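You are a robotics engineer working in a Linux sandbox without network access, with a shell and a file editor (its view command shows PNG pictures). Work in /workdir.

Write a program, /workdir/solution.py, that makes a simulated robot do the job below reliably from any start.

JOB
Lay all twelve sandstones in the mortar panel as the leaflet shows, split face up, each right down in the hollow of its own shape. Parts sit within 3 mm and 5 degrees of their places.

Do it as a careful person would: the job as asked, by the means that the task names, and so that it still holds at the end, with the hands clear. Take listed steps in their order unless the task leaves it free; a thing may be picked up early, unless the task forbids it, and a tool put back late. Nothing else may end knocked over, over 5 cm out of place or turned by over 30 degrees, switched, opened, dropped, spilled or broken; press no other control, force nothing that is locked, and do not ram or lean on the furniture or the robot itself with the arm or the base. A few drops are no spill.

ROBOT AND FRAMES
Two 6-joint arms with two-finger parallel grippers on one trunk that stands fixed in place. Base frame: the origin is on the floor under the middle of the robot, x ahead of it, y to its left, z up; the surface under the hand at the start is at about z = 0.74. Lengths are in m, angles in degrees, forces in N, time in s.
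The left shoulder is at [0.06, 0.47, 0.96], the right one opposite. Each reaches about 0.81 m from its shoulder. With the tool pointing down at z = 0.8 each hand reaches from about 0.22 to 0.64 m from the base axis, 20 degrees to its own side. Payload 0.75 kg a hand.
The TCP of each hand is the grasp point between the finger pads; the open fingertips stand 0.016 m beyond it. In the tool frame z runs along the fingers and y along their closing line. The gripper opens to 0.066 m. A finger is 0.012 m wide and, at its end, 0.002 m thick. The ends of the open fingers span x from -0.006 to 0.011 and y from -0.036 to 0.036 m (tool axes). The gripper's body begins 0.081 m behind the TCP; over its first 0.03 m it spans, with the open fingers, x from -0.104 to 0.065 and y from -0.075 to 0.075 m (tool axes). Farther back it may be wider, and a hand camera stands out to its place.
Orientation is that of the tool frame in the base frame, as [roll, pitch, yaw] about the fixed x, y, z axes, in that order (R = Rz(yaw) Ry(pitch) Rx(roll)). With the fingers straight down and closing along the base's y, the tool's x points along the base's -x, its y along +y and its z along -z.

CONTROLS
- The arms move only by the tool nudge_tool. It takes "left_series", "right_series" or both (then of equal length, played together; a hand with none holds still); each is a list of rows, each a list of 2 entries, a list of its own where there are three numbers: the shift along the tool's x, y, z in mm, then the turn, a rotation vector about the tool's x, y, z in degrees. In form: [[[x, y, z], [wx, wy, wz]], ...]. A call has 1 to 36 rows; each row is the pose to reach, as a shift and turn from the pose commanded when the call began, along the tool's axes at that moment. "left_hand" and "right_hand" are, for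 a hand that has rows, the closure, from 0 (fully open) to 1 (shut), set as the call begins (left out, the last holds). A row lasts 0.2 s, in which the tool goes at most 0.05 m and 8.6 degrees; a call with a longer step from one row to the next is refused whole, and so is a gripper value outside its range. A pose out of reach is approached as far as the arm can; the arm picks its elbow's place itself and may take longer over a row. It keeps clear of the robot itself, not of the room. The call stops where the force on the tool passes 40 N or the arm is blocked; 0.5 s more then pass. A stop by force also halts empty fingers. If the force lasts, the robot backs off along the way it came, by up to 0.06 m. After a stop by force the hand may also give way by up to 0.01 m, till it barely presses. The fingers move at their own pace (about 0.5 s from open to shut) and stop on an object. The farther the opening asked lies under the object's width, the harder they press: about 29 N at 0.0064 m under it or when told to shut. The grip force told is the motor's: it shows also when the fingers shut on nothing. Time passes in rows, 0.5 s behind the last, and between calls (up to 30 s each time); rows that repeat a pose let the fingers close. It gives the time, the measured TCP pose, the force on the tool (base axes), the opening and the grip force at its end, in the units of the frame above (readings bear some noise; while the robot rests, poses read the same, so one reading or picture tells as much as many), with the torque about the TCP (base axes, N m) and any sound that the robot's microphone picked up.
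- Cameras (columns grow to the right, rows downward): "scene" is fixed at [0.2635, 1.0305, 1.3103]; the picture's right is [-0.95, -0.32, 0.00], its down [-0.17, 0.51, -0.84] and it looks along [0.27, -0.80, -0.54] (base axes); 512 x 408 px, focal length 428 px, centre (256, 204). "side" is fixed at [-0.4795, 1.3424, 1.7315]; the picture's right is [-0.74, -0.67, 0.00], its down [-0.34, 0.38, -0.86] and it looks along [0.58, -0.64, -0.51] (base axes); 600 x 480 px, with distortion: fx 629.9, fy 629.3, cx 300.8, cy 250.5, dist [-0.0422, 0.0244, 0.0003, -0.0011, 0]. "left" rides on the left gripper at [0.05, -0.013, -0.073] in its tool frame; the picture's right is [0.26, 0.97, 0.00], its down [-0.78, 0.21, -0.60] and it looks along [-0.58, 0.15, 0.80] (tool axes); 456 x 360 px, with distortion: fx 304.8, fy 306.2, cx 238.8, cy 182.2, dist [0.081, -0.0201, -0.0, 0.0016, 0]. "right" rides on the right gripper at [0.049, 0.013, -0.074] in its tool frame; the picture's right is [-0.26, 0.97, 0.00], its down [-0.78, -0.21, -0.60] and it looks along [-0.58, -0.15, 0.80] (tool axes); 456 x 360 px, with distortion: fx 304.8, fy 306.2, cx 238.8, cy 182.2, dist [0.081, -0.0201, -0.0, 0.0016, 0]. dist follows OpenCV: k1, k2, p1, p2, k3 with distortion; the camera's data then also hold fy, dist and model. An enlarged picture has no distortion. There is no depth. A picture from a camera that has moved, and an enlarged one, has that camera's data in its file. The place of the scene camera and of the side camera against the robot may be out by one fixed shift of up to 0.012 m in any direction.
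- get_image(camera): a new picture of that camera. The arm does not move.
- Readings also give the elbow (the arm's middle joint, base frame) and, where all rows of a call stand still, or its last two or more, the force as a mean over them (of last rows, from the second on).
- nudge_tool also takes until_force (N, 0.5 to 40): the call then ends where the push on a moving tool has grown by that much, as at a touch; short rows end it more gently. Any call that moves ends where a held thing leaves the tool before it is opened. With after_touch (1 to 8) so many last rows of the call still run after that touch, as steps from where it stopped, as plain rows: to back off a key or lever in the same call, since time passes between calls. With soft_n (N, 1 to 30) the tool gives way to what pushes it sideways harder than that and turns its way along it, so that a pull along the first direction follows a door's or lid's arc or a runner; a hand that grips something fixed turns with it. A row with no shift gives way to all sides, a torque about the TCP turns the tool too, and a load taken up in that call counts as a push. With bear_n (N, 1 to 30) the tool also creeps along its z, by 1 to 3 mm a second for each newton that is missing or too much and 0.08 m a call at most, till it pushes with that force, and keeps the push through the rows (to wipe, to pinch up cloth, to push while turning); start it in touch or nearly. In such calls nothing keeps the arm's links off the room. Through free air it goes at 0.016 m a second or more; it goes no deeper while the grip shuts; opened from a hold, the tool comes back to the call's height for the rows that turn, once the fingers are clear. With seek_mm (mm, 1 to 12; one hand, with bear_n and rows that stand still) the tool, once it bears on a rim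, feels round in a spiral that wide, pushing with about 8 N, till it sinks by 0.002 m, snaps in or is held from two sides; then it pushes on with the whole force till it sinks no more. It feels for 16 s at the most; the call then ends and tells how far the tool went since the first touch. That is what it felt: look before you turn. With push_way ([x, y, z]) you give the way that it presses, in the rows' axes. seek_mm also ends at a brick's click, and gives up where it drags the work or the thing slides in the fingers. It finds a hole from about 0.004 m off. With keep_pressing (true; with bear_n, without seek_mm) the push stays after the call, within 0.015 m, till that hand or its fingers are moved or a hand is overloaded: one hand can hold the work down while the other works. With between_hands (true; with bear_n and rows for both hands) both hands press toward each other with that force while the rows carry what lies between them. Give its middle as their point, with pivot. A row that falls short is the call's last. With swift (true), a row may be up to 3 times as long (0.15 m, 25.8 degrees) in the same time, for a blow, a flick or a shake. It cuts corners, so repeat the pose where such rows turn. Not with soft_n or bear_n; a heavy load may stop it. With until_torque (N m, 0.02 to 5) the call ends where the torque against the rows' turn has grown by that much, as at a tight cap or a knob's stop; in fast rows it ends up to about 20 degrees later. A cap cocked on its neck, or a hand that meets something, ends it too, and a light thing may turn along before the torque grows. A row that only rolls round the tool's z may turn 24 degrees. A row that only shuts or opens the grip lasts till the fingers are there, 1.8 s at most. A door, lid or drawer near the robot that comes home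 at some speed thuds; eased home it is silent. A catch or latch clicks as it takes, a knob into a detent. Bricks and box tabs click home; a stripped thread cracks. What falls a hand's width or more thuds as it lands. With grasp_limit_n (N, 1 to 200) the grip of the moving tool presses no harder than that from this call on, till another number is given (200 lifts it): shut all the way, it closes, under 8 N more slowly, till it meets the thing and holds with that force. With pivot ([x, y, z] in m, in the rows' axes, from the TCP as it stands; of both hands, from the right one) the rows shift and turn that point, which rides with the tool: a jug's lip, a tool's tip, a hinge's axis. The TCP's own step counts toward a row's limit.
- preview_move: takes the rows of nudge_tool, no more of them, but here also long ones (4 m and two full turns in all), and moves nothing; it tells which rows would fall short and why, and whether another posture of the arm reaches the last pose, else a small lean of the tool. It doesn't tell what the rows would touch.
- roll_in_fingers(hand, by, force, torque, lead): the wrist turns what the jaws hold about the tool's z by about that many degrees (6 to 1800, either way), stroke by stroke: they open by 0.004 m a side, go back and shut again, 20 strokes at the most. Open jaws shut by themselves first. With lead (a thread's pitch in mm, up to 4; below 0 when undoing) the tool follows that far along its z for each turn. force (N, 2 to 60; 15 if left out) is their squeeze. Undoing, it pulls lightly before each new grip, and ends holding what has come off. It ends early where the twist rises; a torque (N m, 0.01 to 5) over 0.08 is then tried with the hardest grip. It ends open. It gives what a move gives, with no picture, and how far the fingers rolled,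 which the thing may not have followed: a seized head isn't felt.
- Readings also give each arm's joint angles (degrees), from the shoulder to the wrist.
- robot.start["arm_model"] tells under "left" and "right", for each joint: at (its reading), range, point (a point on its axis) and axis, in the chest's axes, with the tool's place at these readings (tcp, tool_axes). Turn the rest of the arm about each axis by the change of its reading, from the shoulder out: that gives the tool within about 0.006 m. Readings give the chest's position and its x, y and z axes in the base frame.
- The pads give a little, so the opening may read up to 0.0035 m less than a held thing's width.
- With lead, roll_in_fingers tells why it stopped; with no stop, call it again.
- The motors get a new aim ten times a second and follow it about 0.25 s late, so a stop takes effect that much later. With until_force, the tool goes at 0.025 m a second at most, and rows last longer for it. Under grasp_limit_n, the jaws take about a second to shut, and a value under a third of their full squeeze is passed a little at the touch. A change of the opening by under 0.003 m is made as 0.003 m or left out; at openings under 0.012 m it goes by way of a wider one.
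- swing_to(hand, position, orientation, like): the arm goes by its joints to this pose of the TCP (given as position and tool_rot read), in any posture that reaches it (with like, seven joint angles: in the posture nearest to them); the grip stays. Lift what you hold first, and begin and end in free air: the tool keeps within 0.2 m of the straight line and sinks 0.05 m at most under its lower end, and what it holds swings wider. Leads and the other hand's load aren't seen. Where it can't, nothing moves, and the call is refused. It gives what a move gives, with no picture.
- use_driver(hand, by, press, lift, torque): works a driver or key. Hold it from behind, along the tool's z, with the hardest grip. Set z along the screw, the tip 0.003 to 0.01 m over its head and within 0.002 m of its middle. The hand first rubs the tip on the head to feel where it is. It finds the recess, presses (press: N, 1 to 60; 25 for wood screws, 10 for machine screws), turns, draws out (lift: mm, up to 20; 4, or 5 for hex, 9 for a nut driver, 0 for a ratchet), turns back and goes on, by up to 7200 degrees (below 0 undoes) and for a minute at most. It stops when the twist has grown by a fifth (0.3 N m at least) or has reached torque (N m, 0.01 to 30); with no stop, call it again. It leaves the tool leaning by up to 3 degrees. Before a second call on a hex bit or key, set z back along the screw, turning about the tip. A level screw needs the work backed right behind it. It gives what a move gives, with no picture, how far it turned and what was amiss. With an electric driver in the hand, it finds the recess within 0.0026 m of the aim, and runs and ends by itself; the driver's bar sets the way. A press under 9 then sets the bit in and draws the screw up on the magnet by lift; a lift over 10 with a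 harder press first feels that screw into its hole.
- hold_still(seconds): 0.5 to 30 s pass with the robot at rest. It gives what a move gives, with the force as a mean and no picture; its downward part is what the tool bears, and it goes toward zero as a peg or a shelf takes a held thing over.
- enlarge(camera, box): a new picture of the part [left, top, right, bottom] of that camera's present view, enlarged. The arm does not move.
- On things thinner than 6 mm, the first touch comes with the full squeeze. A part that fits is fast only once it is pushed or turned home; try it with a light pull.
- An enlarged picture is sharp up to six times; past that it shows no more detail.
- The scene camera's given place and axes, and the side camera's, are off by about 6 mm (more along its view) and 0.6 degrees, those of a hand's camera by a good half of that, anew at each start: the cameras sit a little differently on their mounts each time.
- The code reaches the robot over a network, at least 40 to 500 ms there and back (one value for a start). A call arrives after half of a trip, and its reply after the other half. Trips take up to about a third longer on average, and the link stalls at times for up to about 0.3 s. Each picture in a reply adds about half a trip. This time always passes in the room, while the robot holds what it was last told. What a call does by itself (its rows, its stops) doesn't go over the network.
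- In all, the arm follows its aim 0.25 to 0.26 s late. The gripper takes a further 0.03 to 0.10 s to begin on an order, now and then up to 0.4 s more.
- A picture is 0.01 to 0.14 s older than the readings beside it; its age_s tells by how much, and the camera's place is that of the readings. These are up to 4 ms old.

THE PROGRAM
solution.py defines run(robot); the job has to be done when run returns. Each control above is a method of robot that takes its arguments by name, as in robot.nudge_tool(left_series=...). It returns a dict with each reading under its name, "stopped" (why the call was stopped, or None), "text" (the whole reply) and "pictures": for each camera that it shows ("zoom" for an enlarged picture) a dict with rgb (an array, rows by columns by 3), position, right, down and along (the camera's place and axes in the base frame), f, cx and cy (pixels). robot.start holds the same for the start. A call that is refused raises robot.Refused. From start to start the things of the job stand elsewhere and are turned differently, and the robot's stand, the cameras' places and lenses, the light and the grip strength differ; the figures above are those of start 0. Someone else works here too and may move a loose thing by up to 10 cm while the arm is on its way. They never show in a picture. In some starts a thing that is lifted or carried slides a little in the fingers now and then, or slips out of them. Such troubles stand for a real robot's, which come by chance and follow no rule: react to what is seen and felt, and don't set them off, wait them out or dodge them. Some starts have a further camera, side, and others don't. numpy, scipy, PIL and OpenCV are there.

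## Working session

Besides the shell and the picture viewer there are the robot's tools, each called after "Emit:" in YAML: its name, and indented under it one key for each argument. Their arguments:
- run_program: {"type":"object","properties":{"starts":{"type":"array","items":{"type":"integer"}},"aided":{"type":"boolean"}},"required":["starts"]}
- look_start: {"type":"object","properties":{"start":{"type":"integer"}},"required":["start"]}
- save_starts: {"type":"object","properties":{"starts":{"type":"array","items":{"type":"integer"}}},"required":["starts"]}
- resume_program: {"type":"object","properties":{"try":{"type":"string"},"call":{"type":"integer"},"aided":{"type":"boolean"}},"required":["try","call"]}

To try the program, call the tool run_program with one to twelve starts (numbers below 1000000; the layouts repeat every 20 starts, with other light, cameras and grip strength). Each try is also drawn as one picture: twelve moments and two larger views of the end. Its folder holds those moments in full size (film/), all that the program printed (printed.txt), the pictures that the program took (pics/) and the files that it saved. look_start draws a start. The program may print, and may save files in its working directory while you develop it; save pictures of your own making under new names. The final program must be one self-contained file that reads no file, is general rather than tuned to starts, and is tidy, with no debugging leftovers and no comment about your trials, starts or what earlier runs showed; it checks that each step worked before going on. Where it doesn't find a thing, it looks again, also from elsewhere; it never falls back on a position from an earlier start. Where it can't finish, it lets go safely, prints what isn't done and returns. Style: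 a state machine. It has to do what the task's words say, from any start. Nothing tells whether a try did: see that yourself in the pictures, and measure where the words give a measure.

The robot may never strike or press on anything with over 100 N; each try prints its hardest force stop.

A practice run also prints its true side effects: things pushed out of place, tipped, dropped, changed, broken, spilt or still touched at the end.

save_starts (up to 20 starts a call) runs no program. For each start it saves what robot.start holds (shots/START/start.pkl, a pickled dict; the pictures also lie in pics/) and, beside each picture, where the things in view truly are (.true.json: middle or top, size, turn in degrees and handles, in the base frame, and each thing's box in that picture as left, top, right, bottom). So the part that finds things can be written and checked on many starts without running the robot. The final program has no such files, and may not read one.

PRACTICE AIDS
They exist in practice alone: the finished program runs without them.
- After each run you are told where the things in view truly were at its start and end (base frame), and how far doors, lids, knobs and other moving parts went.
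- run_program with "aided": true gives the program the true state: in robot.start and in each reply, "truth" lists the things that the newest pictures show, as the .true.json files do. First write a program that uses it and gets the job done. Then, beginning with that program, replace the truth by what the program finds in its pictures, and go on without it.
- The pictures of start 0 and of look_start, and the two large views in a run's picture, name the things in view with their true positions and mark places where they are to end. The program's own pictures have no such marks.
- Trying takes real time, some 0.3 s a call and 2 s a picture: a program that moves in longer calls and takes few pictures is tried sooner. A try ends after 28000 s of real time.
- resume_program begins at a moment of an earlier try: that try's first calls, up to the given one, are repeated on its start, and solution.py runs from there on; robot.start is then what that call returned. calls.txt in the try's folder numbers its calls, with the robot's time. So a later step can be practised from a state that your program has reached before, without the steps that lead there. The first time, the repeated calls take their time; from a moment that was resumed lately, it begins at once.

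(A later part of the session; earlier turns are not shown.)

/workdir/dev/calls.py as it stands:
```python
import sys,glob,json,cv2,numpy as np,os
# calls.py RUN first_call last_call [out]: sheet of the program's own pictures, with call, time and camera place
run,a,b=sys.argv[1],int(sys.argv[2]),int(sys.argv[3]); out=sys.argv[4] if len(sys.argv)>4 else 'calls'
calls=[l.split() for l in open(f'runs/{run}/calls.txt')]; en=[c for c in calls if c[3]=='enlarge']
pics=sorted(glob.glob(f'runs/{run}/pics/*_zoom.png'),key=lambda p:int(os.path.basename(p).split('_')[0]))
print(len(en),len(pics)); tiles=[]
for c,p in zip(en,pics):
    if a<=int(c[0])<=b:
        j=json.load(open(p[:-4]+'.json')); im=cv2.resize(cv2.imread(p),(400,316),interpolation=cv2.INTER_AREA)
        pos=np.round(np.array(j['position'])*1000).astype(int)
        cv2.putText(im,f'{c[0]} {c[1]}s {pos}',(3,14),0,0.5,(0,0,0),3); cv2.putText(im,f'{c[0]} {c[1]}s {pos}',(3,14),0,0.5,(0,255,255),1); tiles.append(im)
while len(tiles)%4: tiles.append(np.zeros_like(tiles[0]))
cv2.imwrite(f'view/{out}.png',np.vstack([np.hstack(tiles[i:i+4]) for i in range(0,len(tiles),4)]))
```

View /workdir/view/c1.png

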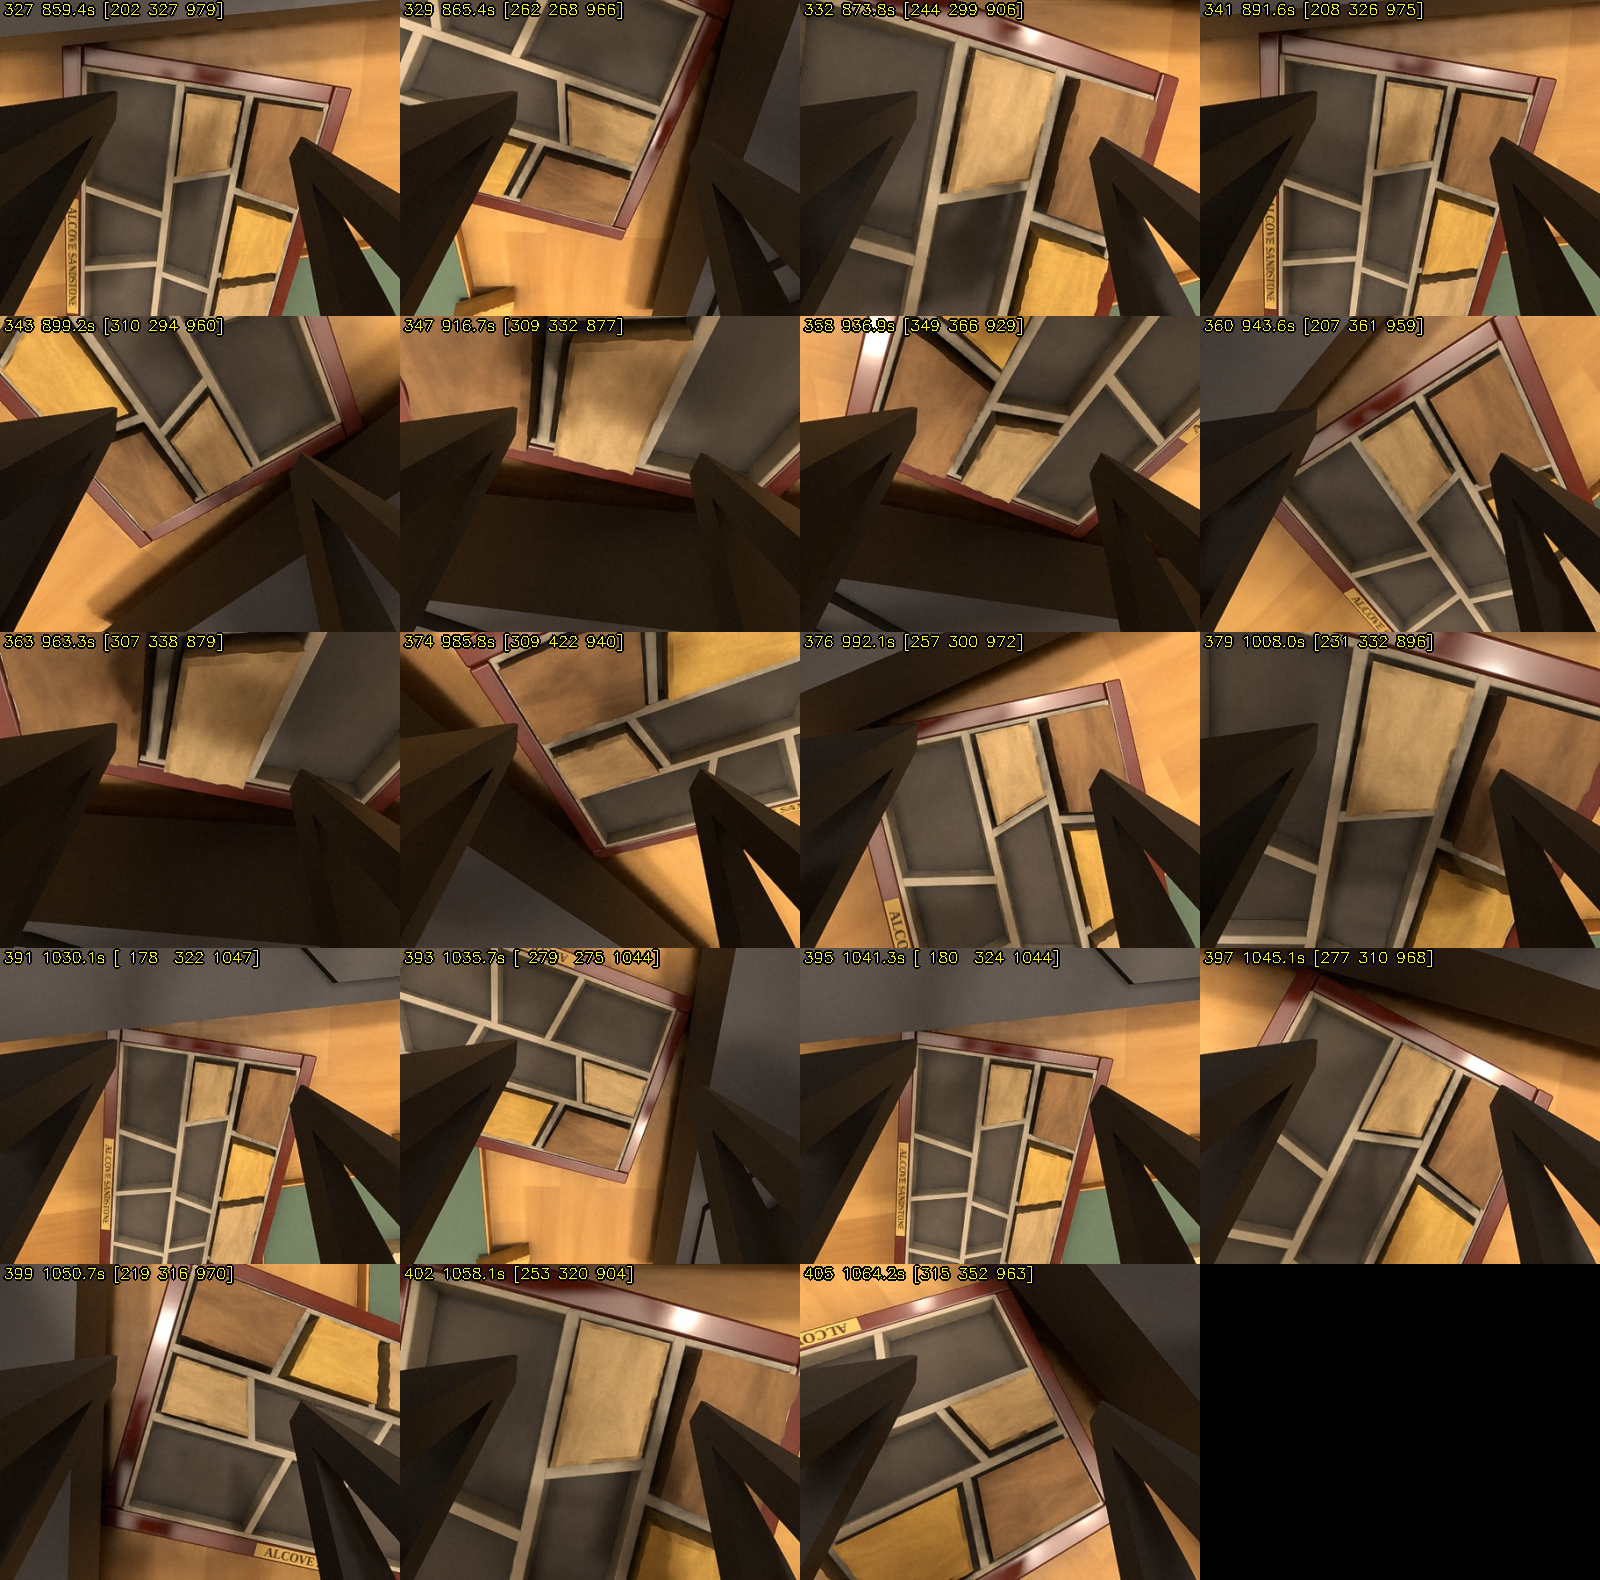

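View /workdir/view/c2.png

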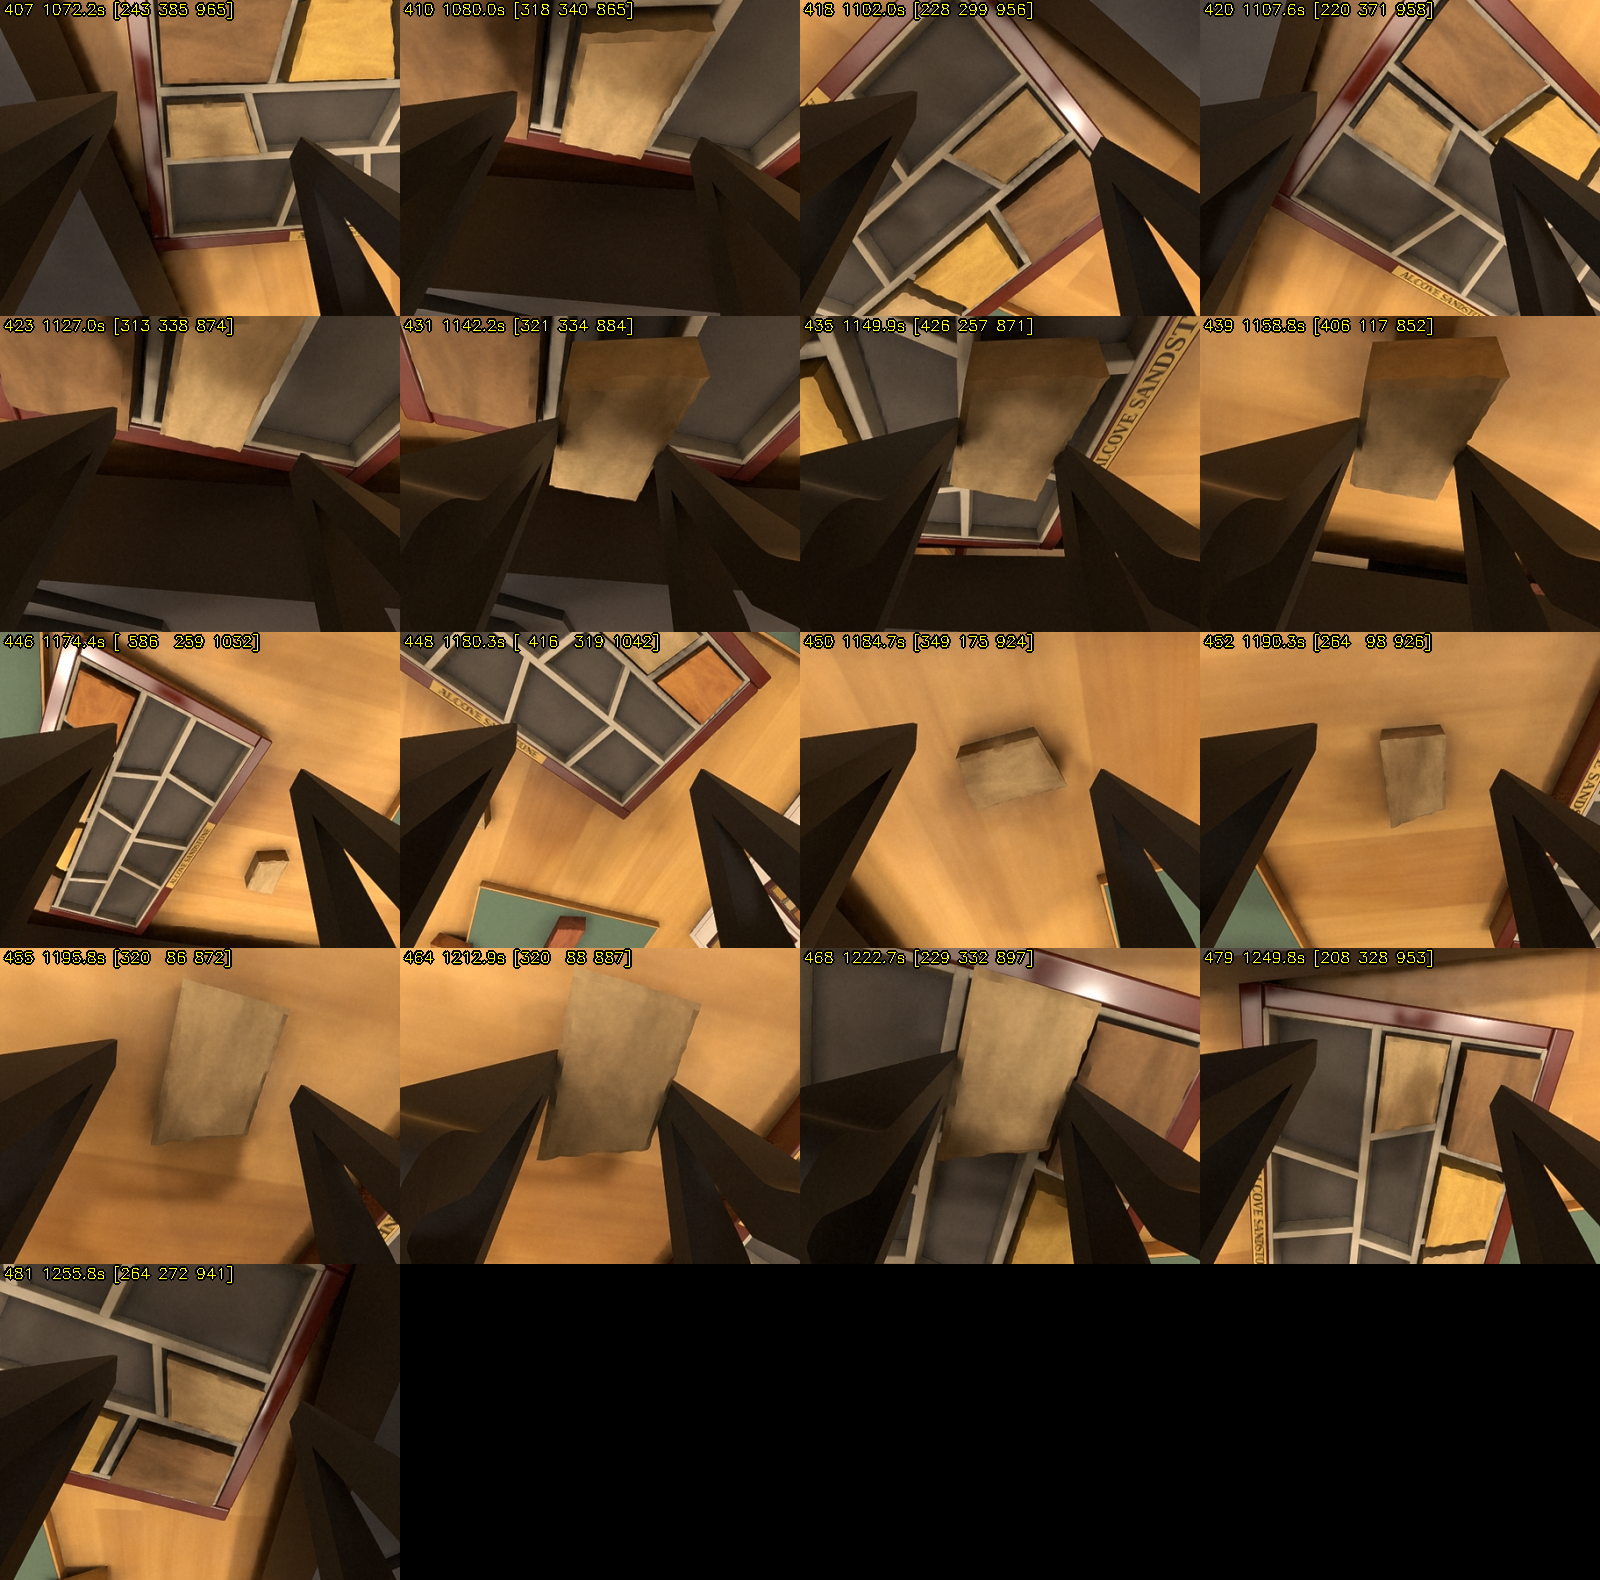

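```bash
cd /workdir; awk '$2>380 && $2<860' runs/030_start73/calls.txt | awk '{printf "%s:%s:%s  ", $1,$2,substr($4,1,5)} END{print ""}'; python dev/calls.py 030_start73 150 240 c1;  python dev/calls.py 030_start73 241 326 c2; ls runs/030_start73/film
```

```text
145:380.5:nudge  146:382.1:nudge  147:383.8:nudge  148:386.4:nudge  149:388.3:nudge  150:391.6:nudge  151:391.9:enlar  152:394.4:nudge  153:401.4:nudge  154:403.2:nudge  155:403.6:enlar  156:406.0:nudge  157:410.5:nudge  158:412.1:nudge  159:414.9:nudge  160:416.8:nudge  161:418.9:nudge  162:420.7:nudge  163:421.0:enlar  164:426.3:nudge  165:426.6:enlar  166:431.2:nudge  167:431.5:enlar  168:437.0:nudge  169:437.3:enlar  170:446.2:nudge  171:447.7:nudge  172:449.9:nudge  173:450.2:enlar  174:453.1:nudge  175:454.9:nudge  176:457.9:nudge  177:458.2:enlar  178:460.5:nudge  179:468.6:nudge  180:472.6:nudge  181:474.4:nudge  182:474.8:enlar  183:477.2:nudge  184:481.4:nudge  185:483.9:nudge  186:486.7:nudge  187:489.0:nudge  188:491.0:nudge  189:492.7:nudge  190:493.0:enlar  191:498.6:nudge  192:498.9:enlar  193:504.9:nudge  194:510.5:nudge  195:510.8:enlar  196:516.1:nudge  197:516.4:enlar  198:521.3:nudge  199:523.4:nudge  200:523.7:enlar  201:525.5:nudge  202:527.1:nudge  203:530.2:nudge  204:532.0:nudge  205:535.3:nudge  206:535.6:enlar  207:538.0:nudge  208:541.7:nudge  209:544.0:nudge  210:544.3:enlar  211:547.5:nudge  212:549.4:nudge  213:552.2:nudge  214:553.8:nudge  215:556.7:nudge  216:561.9:nudge  217:567.4:nudge  218:567.7:enlar  219:572.9:nudge  220:573.3:enlar  221:576.4:nudge  222:578.6:nudge  223:579.0:enlar  224:580.8:nudge  225:583.6:nudge  226:585.5:nudge  227:588.5:nudge  228:588.8:enlar  229:591.1:nudge  230:597.5:nudge  231:599.3:nudge  232:599.7:enlar  233:602.1:nudge  234:603.7:nudge  235:605.3:nudge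  236:607.0:nudge  237:608.8:nudge  238:613.5:nudge  239:615.1:nudge  240:617.9:nudge  241:619.8:nudge  242:621.8:nudge  243:623.7:nudge  244:624.0:enlar  245:630.4:nudge  246:630.8:enlar  247:639.3:nudge  248:644.0:nudge  249:644.3:enlar  250:649.5:nudge  251:649.8:enlar  252:658.6:nudge  253:660.4:nudge  254:662.7:nudge  255:663.0:enlar  256:664.9:nudge  257:667.8:nudge  258:669.4:nudge  259:671.0:nudge  260:672.8:nudge  261:676.1:nudge  262:676.4:enlar  263:679.1:nudge  264:687.2:nudge  265:695.0:nudge  266:697.2:nudge  267:697.6:enlar  268:700.8:nudge  269:702.6:nudge  270:705.5:nudge  271:707.3:nudge  272:710.0:nudge  273:715.2:nudge  274:720.1:nudge  275:720.4:enlar  276:725.7:nudge  277:726.0:enlar  278:733.0:nudge  279:735.2:nudge  280:735.5:enlar  281:737.5:nudge  282:740.2:nudge  283:742.0:nudge  284:745.3:nudge  285:745.6:enlar  286:748.0:nudge  287:753.1:nudge  288:754.9:nudge  289:755.3:enlar  290:757.7:nudge  291:759.4:nudge  292:763.6:nudge  293:765.4:nudge  294:768.2:nudge  295:774.7:nudge  296:776.9:nudge  297:779.0:nudge  298:781.4:nudge  299:782.5:swing  300:784.4:nudge  301:792.9:nudge  302:793.3:enlar  303:798.6:nudge  304:798.9:enlar  305:802.1:nudge  306:802.4:enlar  307:807.7:nudge  308:808.0:enlar  309:813.3:nudge  310:813.6:enlar  311:817.8:nudge  312:818.1:enlar  313:823.4:nudge  314:823.7:enlar  315:837.6:nudge  316:839.4:nudge  317:839.8:enlar  318:842.0:nudge  319:844.7:nudge  320:846.3:nudge  321:848.3:nudge  322:850.4:nudge  323:853.2:nudge  324:854.9:nudge  325:857.0:nudge  326:859.1:nudge  327:859.4:enlar  
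261 261
261 261
00_0s.png
01_63s.png
02_130s.png
03_261s.png
04_406s.png
05_630s.png
06_918s.png
07_1129s.png
08_1397s.png
09_1816s.png
10_2235s.png
11_2726s.png
```

View /workdir/view/c1.png

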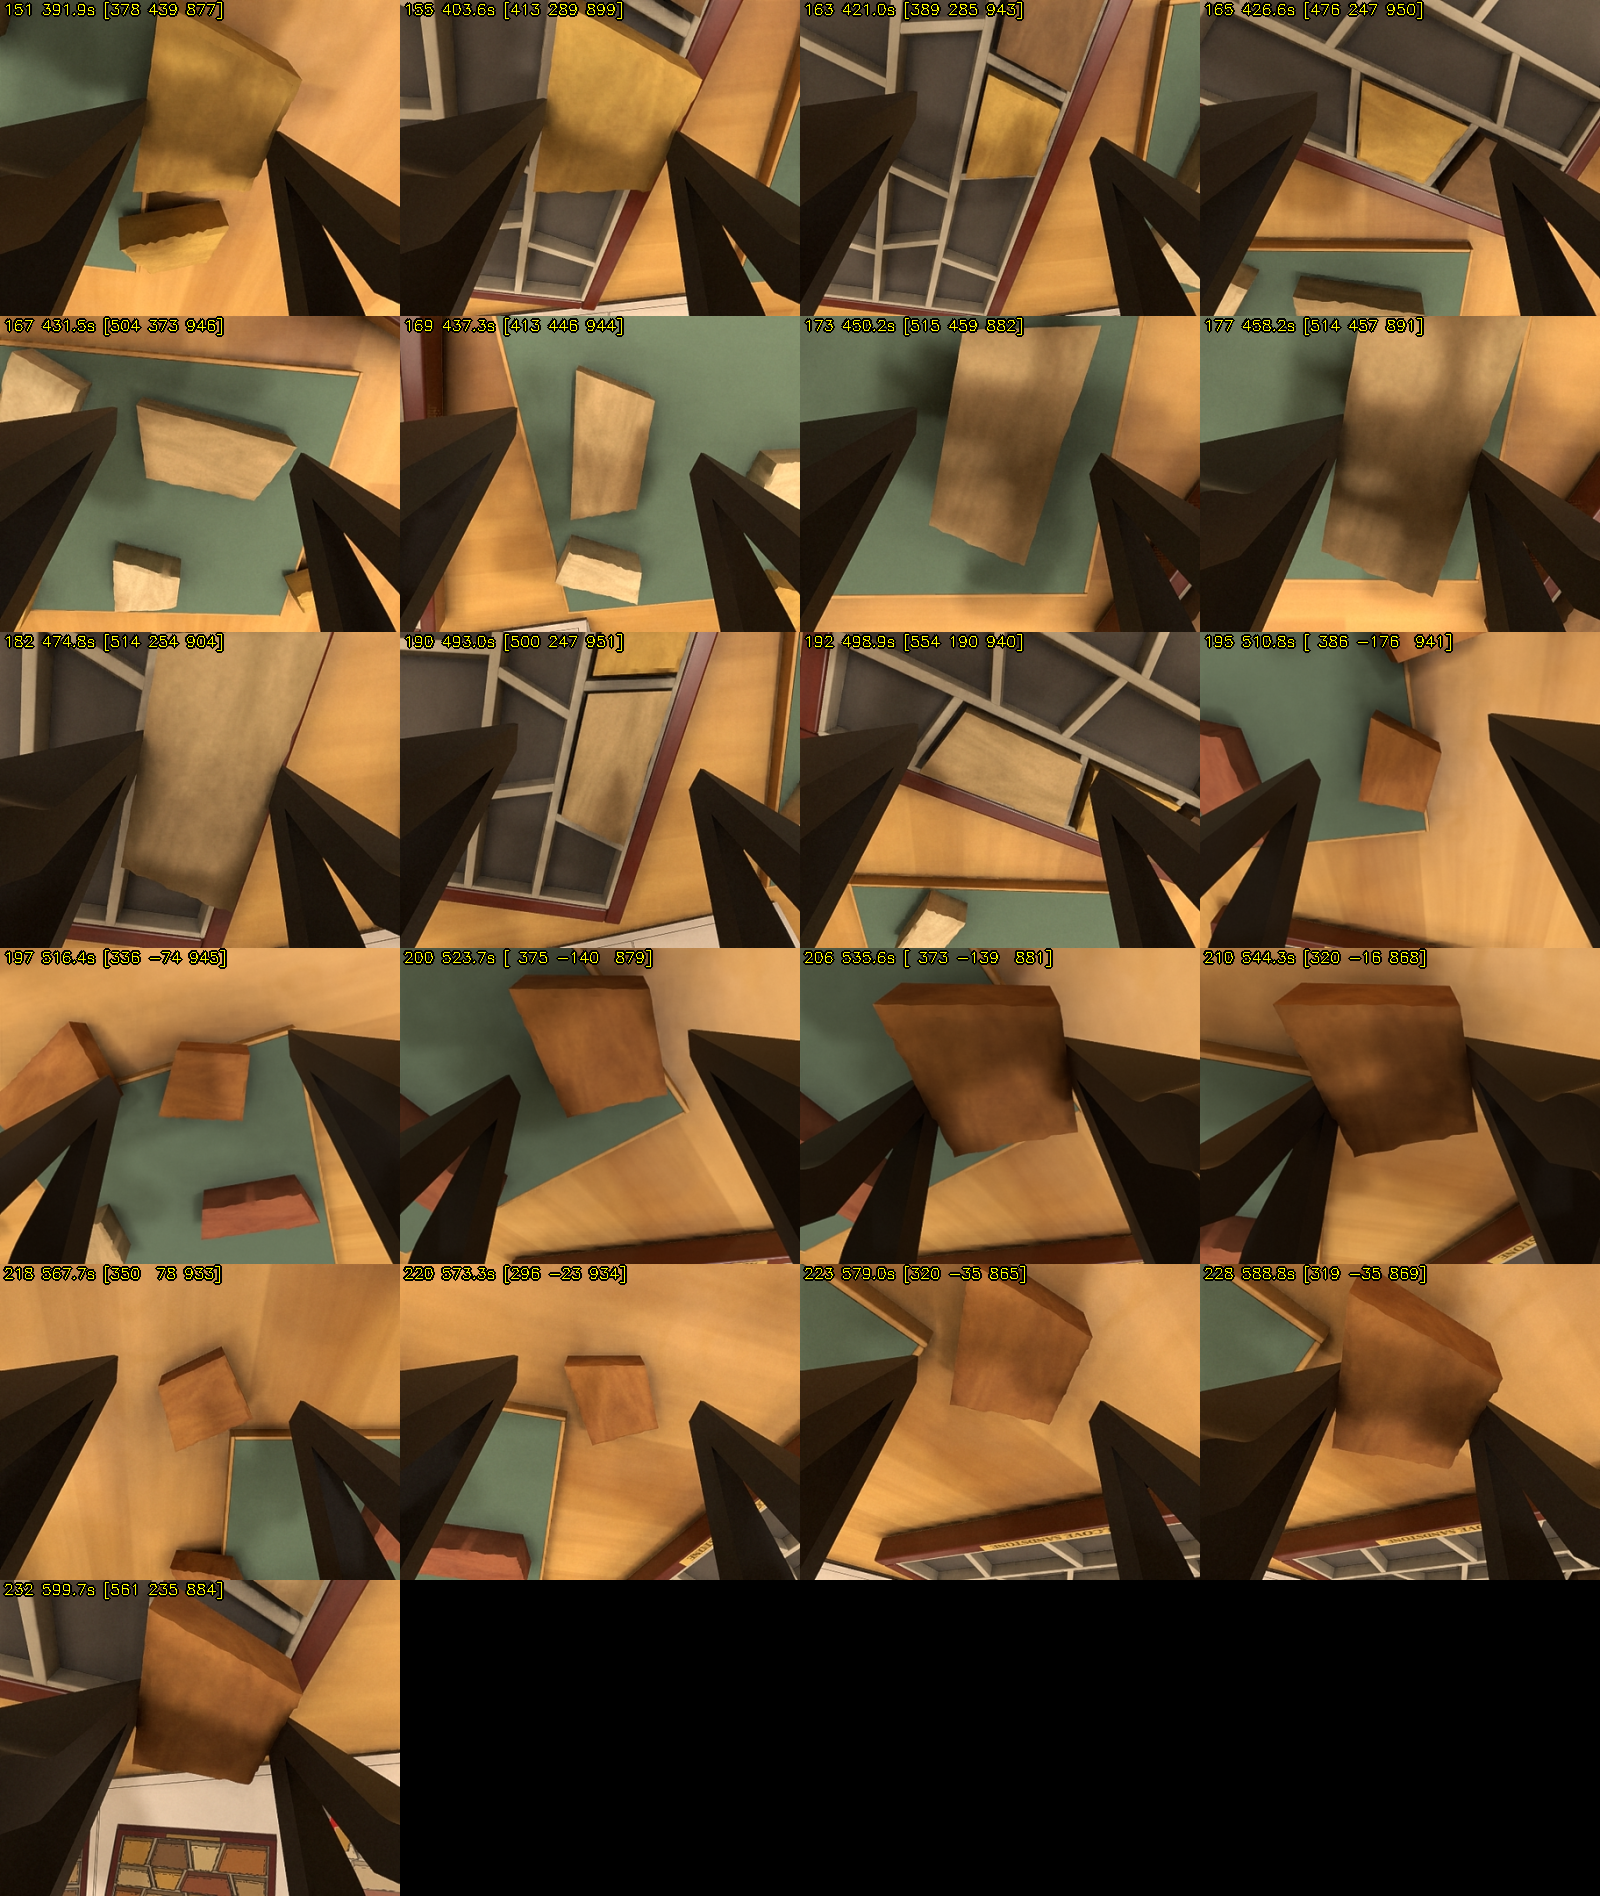

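View /workdir/view/c2.png

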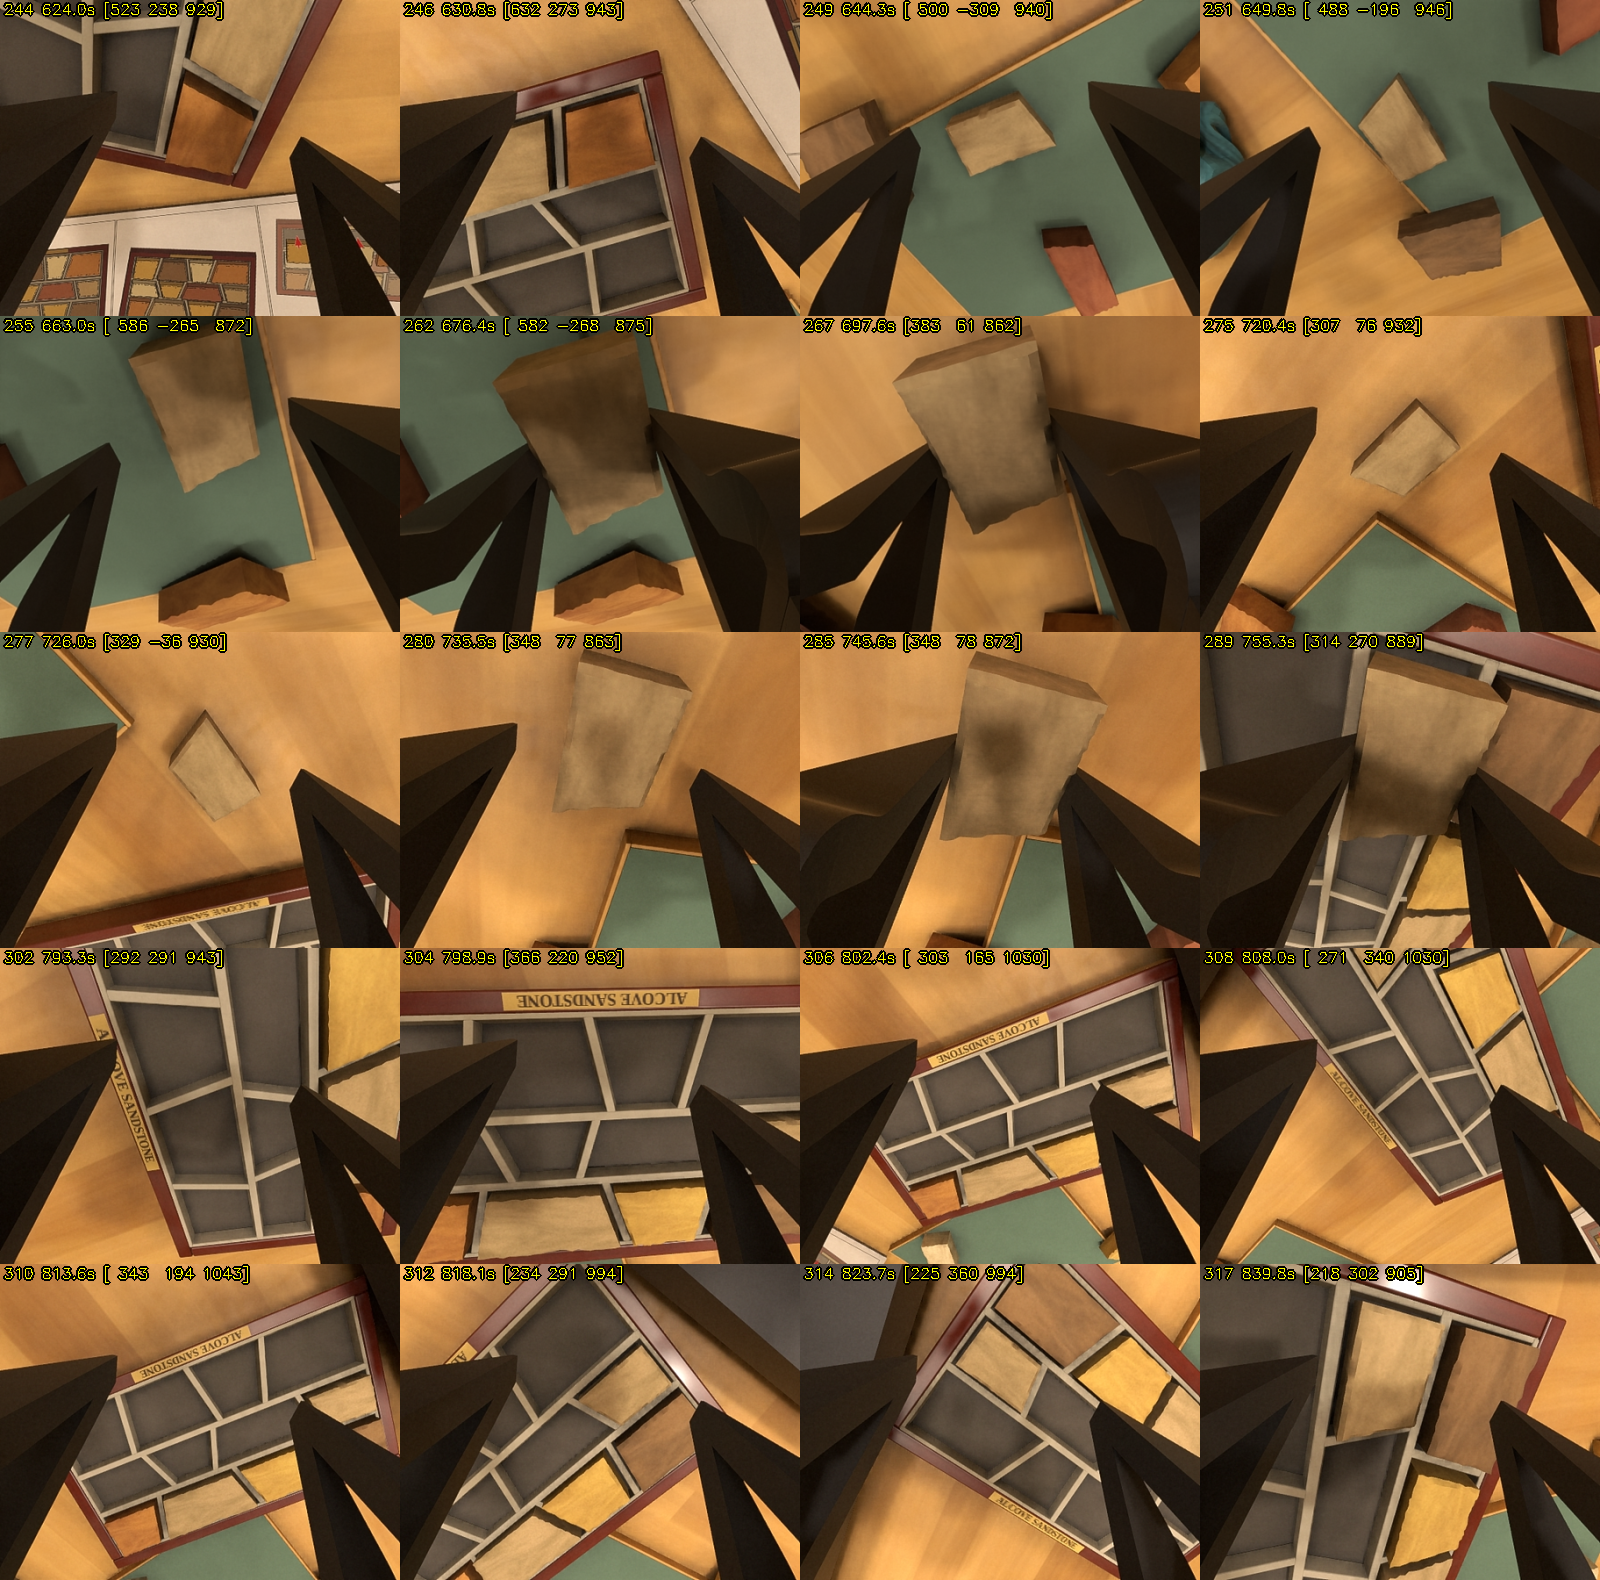

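```bash
cd /workdir; cat src/d_arm.py; cat dev/dbg.py
```

```text
# ---------------------------------------------------------------------------------------------
# The arms
# ---------------------------------------------------------------------------------------------

SAG = np.array([0.0, 0.136, 0.135, 0.6, 0.5, 0.0])         # degrees that a joint yields per N m
FRICTION = np.array([0.25, 0.8, 0.52, 0.1, 0.1, 0.35])     # degrees by which it trails its aim
FAST, CARRY, SLOW, CREEP = 0.035, 0.018, 0.005, 0.002      # tool travel per row
LEAST_ROOM = np.array([3.0, 0.7, 8.0, 3.0, 3.0, 3.0])     # degrees to a joint's limit in any plan
AMPLE_ROOM = np.array([10.0, 8.0, 22.0, 50.0, 20.0, 15.0])
HIGHEST_AIM = np.array([174.9, 69.9, 177.9, 174.9, 125.9, 174.9])
FULL_VIEW = (0, 0, 456, 360)


class Interrupted(Exception):
    """A move ended before its last row."""


class Arm:
    """One arm with its gripper and camera.

    The joints read a constant offset from where they are, and come to rest short of their aim
    by sag and friction.  Poses given to and by this class are true ones; it aims past the goal.
    """

    def __init__(self, robot, side):
        self.robot, self.side = robot, side
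        self.offsets, self.mount_error, self.tips = np.zeros(6), np.eye(4), shift(*FINGERTIPS)
        self.trim = {-1: np.zeros(6), 1: np.zeros(6)}
        self.load, self.aim, self.grey = 0.0, None, None
        self.home = hand_pose((0.33, SHOULDER[side][1], 0.98))
        self.read(robot.start)
        self.mount = inv(self.told) @ View(robot.start["pictures"][side]).told

    def read(self, reply):
        side = self.side
        self.q = np.delete(reply[side + "_joint angles"], 2) * JOINT_SIGNS[side]
        axes = Rotation.from_euler("xyz", reply[side + "_tool_rot"], degrees=True).as_matrix()
        self.told = pose(axes, reply[side + "_position"])
        self.opening, self.force = reply[side + "_opening"], norm(reply[side + "_contact_force"])
        self.reply = reply

    @property
    def hand(self):
        side, q = self.side, self.q
        return forward(side, q + self.offsets) @ inv(forward(side, q)) @ self.told @ self.tips

    def hand_at(self, q):
        return forward(self.side, q + self.offsets) @ self.tips

    def joints_for(self, T):
        """Joint readings at which the hand has this pose; None if there are none."""
        q = inverse(self.side, T @ inv(self.tips))
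        return None if q is None else q - self.offsets

    def strain(self, *poses, slack=False):
        """0 if the arm takes these poses with ease, more near its limits, infinite beyond."""
        worst = 0.0
        for T in poses:
            q = self.joints_for(T)
            if not within_limits(q, 0.0 if slack else LEAST_ROOM):
                return np.inf
            room = np.minimum(q - JOINT_LOW, JOINT_HIGH - q)
            worst = max(worst, 3.0 * (np.maximum(1.0 - room / AMPLE_ROOM, 0.0) ** 2).sum())
        return worst

    def swing(self, T):
        """Go to a pose in free air; this also tells where the motors' aim is."""
        q = self.joints_for(T)
        aim = q - SAG * gravity_torque(self.side, q, self.load)
        target = forward(self.side, aim)
        angles = Rotation.from_matrix(target[:3, :3]).as_euler("xyz", degrees=True)
        like = np.insert(aim * JOINT_SIGNS[self.side], 2, 0.0)
        self.read(self.robot.swing_to(hand=self.side, position=target[:3, 3].tolist(),
                                      orientation=angles.tolist(), like=like.tolist()))
        self.aim = aim

    def send(self, aims, **options):
        """Play these aims for the joints, one a row."""
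        poses = [forward(self.side, q) for q in (self.aim, *aims)]
        rows = []
        for a, b in zip(poses, poses[1:]):
            step = pose_twist(inv(a) @ b)
            parts = int(max(norm(step[:3]) / 0.145, norm(step[3:]) / 0.048)) + 1
            rows += [a @ twist_pose(step * (k + 1) / parts) for k in range(parts)]
        for first in range(0, len(rows), 36):
            origin = rows[first - 1] if first else poses[0]
            steps = [pose_twist(inv(origin) @ T) for T in rows[first:first + 36]]
            series = [[(1000 * s[3:]).tolist(), np.degrees(s[:3]).tolist()] for s in steps]
            self.read(self.robot.nudge_tool(**{self.side + "_series": series}, **options))
            short = [key for key in self.reply if "out of reach" in key]
            if self.reply["stopped"] or short:
                note('   reply', self.reply['text'][:600].replace('\n', ' | '), 'aims', aims[-1], 'q', self.q) #dbg
                self.aim = self.q.copy()
                raise Interrupted(self.reply["stopped"] or short[0])
        self.aim = aims[-1]

    def follow(self, path, least=0.1):
        """Lead the joints along a path; returns the way that each of them turned last."""
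        at, aim, aims, heading = self.q.copy(), self.aim.copy(), [], np.zeros(6)
        for q in path:
            moving = abs(q - at) > least
            heading[moving], at[moving] = np.sign(q - at)[moving], q[moving]
            trim = np.where(heading > 0, self.trim[1], self.trim[-1])
            lag = SAG * gravity_torque(self.side, q, self.load) - heading * FRICTION + trim
            aim = np.where(moving, np.minimum(q - lag, HIGHEST_AIM), aim)
            aims.append(aim)
        self.send(aims + aims[-1:])
        return heading

    def way_to(self, T, shares, bow=0.0):
        goal = self.joints_for(T)
        if not within_limits(goal, -1.5):
            note('   goal', goal, T[:3, 3] * 1000) #dbg
            raise Interrupted("out of reach")
        return joint_path(self.side, self.q, goal, shares, bow)

    def go(self, T, pace=FAST, bow=0.0, learn=False):
        """Move to a pose, easing in and out; with learn, note by how much each joint missed."""
        rough = [forward(self.side, q) for q in self.way_to(T, np.linspace(0.0, 1.0, 21), bow)]
        steps = np.array([pose_twist(inv(a) @ b) for a, b in zip(rough, rough[1:])])
        length = np.maximum(norm(steps[:, 3:], axis=1), 0.2 * norm(steps[:, :3], axis=1)).sum()
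        s = np.linspace(0.0, 1.0, int(1.3 * length / pace) + 4)[1:]
        path = self.way_to(T, s - 0.7 * np.sin(2 * np.pi * s) / (2 * np.pi), bow)
        heading = self.follow(path)
        if learn:
            for way, trim in self.trim.items():
                trim += np.where(heading == way, np.clip(0.5 * (self.q - path[-1]), -0.2, 0.2), 0.0)
                np.clip(trim, -0.8, 0.8, out=trim)

    def is_at(self, T, tolerance):
        """Whether the hand is within tolerance of a pose; it may be twice as far off in height."""
        hand = self.hand
        return (norm((hand[:3, 3] - T[:3, 3]) * [1.0, 1.0, 0.45]) < tolerance
                and np.degrees(norm(pose_twist(inv(hand) @ T)[:3])) < 750.0 * tolerance)

    def settle(self, T, tolerance=0.0011, tries=5):
        """Move to a pose in free air and correct until the hand is there."""
        for _ in range(tries):
            if self.is_at(T, tolerance):
                break
            self.go(T, SLOW, learn=True)

    def lift_clear(self, height):
        """After a stop: raise the hand by its shoulder joint, and find the motors' aim again."""
        rise = max(height - self.hand[2, 3], 0.0)
        if self.strain(raised(self.hand, rise), slack=True) < np.inf:
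            self.go(raised(self.hand, rise), CARRY)
        else:
            self.follow([self.q - [0.0, 100.0 * rise * share, 0.0, 0.0, 0.0, 0.0] for share in (0.25, 0.5, 0.75, 1.0)])
        self.swing(self.hand_at(np.clip(self.q, JOINT_LOW, JOINT_HIGH)))

    def grip(self, opening, rows=4):
        closure = float(np.clip(1.0 - opening / FULL_OPENING, 0.0, 1.0))
        self.send([self.aim] * rows, **{self.side + "_hand": closure})

    def camera_at(self, q, told):
        """True pose of the camera, from the joint readings and the pose that was told for it."""
        return forward(self.side, q + self.offsets) @ self.mount_error @ inv(forward(self.side, q)) @ told

    def look(self):
        view = View(self.robot.enlarge(camera=self.side, box=list(FULL_VIEW))["pictures"]["zoom"])
        view.arm, view.q, view.opening = self, self.q, self.opening
        self.place_view(view)
        return view

    def place_view(self, view, margin=0.0015):
        """Give a view the true poses of its camera and the hand, and blank out the fingers."""
        view.camera, view.grey = self.camera_at(view.q, view.told), self.grey
        view.hand = view.camera @ inv(self.mount) @ inv(self.mount_error) @ self.tips
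        view.clear[:] = 1
        for part in both_fingers(FINGER, view.opening):
            hull = cv2.convexHull(np.int32(np.clip(view.project(apply(view.hand, part)), -9999, 9999)))
            cv2.fillConvexPoly(view.clear, hull, 0)
            cv2.polylines(view.clear, [hull], True, 0, int(2 * margin * view.f / 0.09) + 1)

    def find_fingers(self, views):
        """Locate the fingertips in some of this camera's views; whether that worked."""
        in_hand = [copy.copy(view) for view in views]
        for view in in_hand:
            view.camera, view.clear = self.mount_error @ self.mount, np.ones_like(view.clear)
        fit = Fit(OpenFingers(), in_hand, shift(*FINGERTIPS), weights(0.2, 0.006), (0.008, 0.005, 0.003, 0.0015))
        self.tips = shift(*fit.pose[:3, 3])
        return fit.support > 0.4

    def find_grey(self, sightings):
        """Take the colour of the mortar ribs as this camera's neutral grey; if they glare, that of the hollows."""
        def colour_at(points):
            return np.median(np.concatenate([view.colours(apply(fit.pose, points)) for view, fit in sightings]), 0)

        self.grey = colour_at(np.concatenate([at_height(inset(stone.hollow, -HALF_RIB), 0.0) for stone in STONES]))
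        if self.grey.max() > GLARE:
            floors = np.concatenate([apply(stone.seat, stone.face[:8] - stone.height * Z) for stone in STONES])
            self.grey = colour_at(floors) - HOLLOW_COLOUR

    def pose_to_see(self, point, yaw, pitch, distance):
        """A tool pose from which the camera sees the point clear of the open fingers."""
        T = hand_pose((0.0, 0.0, 0.0), yaw, pitch)
        sight = self.mount[:3, 3] - FINGERTIPS + distance * unit(self.mount[:3, :3] @ [0.0, -0.1, 1.0])
        T[:3, 3] = point - T[:3, :3] @ sight
        return T


OFFSET_SPREAD = np.array([0.8, 0.8, 0.8, 2.0, 2.0, 3.5])
MOUNT_SPREAD = np.array([0.005, 0.005, 0.005, 0.004, 0.004, 0.004])


def calibrate(arms, sightings, panel):
    """Fit the joint offsets, the camera mounts and the panel's place to views of the panel.

    sightings: pairs of a view and the panel's Fit in it.  Returns the panel's pose and those
    sightings that agree with the result.
    """
    floor = inv(weights(0.1, 0.0006))
    seen = [(view, inv(view.camera) @ fit.pose,
             np.linalg.cholesky(inv(inv(fit.info + weights(10.0, 0.1)) + floor)).T) for view, fit in sightings]

    def adopt(x):
        for arm, values in zip(arms, x[3:].reshape(-1, 12)):
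            arm.offsets, arm.mount_error = values[:6] * OFFSET_SPREAD, twist_pose(values[6:] * MOUNT_SPREAD)
        return panel @ flat(0.02 * x[0], 0.02 * x[1], 0.0, 2.0 * x[2])

    def errors(x):
        to_panel = inv(adopt(x))
        return np.reshape([scale @ pose_twist(to_panel @ view.arm.camera_at(view.q, view.told) @ relative)
                           for view, relative, scale in seen], (-1, 6))

    x, sightings = np.zeros(3 + 12 * len(arms)), list(sightings)
    while seen:
        x = least_squares(lambda x: np.r_[errors(x).ravel(), x], x, loss="soft_l1", f_scale=2.0, max_nfev=30).x
        misfit = norm(errors(x), axis=1) / np.sqrt(6)
        note('   misfit', misfit) #dbg
        if misfit.max() < 2.0:
            break
        del seen[misfit.argmax()], sightings[misfit.argmax()]
    return adopt(x), sightings


def calibration_poses(arm, panel, count):
    """Poses high over the panel that differ as much as possible in every joint."""
    random = np.random.default_rng(0)
    poses, joints = [], []
    for _ in range(4000):
        T = arm.pose_to_see(panel[:3, 3] + [*random.uniform(-0.05, 0.05, 2), 0.0], random.uniform(-180, 180),
                            random.uniform(-30, 25), random.uniform(0.22, 0.48))
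        q = arm.joints_for(T)
        if 0.865 < T[2, 3] < 1.04 and 0.28 < T[0, 3] < 0.58 and within_limits(q, 6.0) and q[2] < 125 and q[4] > 25:
            poses.append(T)
            joints.append(q / [15.0, 20.0, 25.0, 25.0, 25.0, 60.0])
    if not poses:
        return []
    joints = np.array(joints)
    chosen = [int(norm(joints - joints.mean(0), axis=1).argmin())]
    while len(chosen) < min(count, len(poses)):
        chosen.append(int(norm(joints[:, None] - joints[chosen], axis=2).min(1).argmax()))
    return [poses[k] for k in chosen[:1] + sorted(chosen[1:], key=lambda k: joints[k, 5])]


# development logging, appended to the program for practice runs
import os, pickle
np.set_printoptions(suppress=True, linewidth=200, precision=1)
_LOG = None; _N = [0, 0]
def note(*a):
    if _LOG: print(*a, file=_LOG, flush=True)
def mm(T): t = pose_twist(T); return np.r_[np.degrees(t[:3]), t[3:] * 1000]
def desc(g):
    e = Rotation.from_matrix((g.hand @ inv(g.square))[:3, :3]).as_euler('xyz', degrees=True); pit = np.degrees(np.arcsin(g.square[2, 0]))
    return 'p%d a%d h%d' % (round(-pit), round(g.square[0, 3] * 1000), round(g.square[2, 3] * 1000)) + (' s%d r%d' % (round(e[2]), round(e[0])) if abs(e).max() > 1 else '')
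def shot(tag, fit):
    if not _LOG: return
    o = 0
    for s in getattr(fit, 'searches', []):
        im = np.uint8(255 * (s.view.rgb[..., ::-1] / 255.) ** .7).copy()
        for u, w in zip(s.view.project(apply(fit.pose_in(s.view), s.points)), getattr(fit, 'supports', np.zeros(9999))[o:o + s.count]):
            if abs(u).max() < 1e4: cv2.circle(im, (int(u[0] * 16), int(u[1] * 16)), 14, (0, int(255 * min(1, w * 1.3)), int(255 * (1 - w))), -1, cv2.LINE_AA, 4)
        o += s.count; cv2.imwrite('dbg/%03d_%s_v%d.jpg' % (_N[1], tag, s.view.n), im); _N[1] += 1
def shot_map(table):
    if _LOG: cv2.imwrite('dbg/%03d_bare.jpg' % _N[1], np.uint8(table.bare * 120 + 255 * (table.ground > TABLE_Z))); _N[1] += 1
class _Counted:
    def __init__(s, r): s.__dict__.update(r=r, start=r.start, Refused=r.Refused, n=0)
    def __getattr__(s, name):
        def call(**k):
            s.n += 1; r = getattr(s.r, name)(**k)
            if r.get('stopped'): note('!! stopped', r['stopped'][:200])
            snd = [(a, b) for a, b in r.items() if 'sound' in a or 'heard' in a]
            if snd: note('!! sound', snd)
            return r
        return call
def start_logging(robot):
    global _LOG
    _LOG = open('notes.txt', 'w'); os.makedirs('dbg', exist_ok=True); rb = _Counted(robot); F = open('views.pkl', 'wb'); look = Arm.look
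    def logged(self):
        v = look(self); v.n = _N[0]; _N[0] += 1; d = dict(v.__dict__); d['side'] = d.pop('arm').side; del d['log']
        d['rgb'] = cv2.imencode('.png', d['rgb'])[1]; d['clear'] = cv2.imencode('.png', d['clear'])[1]; d['call'] = rb.n
        pickle.dump(d, F); F.flush(); note('     v%d call %d' % (v.n, rb.n)); return v
    Arm.look = logged
    return rb
import io, base64, zlib
class _P(pickle.Pickler):
    def persistent_id(s, o):
        if isinstance(o, Stone): return ('s', STONES.index(o))
        if o is PANEL: return ('p', 0)
        if isinstance(o, type) and globals().get(o.__name__) is o: return ('c', o.__name__)
        if isinstance(o, _Counted): return ('r', 0)
        if isinstance(o, (EdgeSearch, View)) or (isinstance(o, dict) and 'pictures' in o and 'text' in o): return ('n', 0)
def snapshot(job, state):
    if not _LOG: return
    b = io.BytesIO(); _P(b).dump({k: v for k, v in job.__dict__.items() if not callable(v) or k == 'robot'})
    with open('snaps.pkl', 'ab') as F: pickle.dump((job.robot.n, state.__name__, job.arm.reply['t'], zlib.compress(b.getvalue())), F)
def restore(robot, blob):
    class U(pickle.Unpickler):
        def persistent_load(s, p): return globals()[p[1]] if p[0] == 'c' else {'s': STONES[p[1]], 'p': PANEL, 'r': robot, 'n': None}[p[0]]
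    job = Job.__new__(Job); job.__dict__.update(U(io.BytesIO(zlib.decompress(blob))).load()); return job
```

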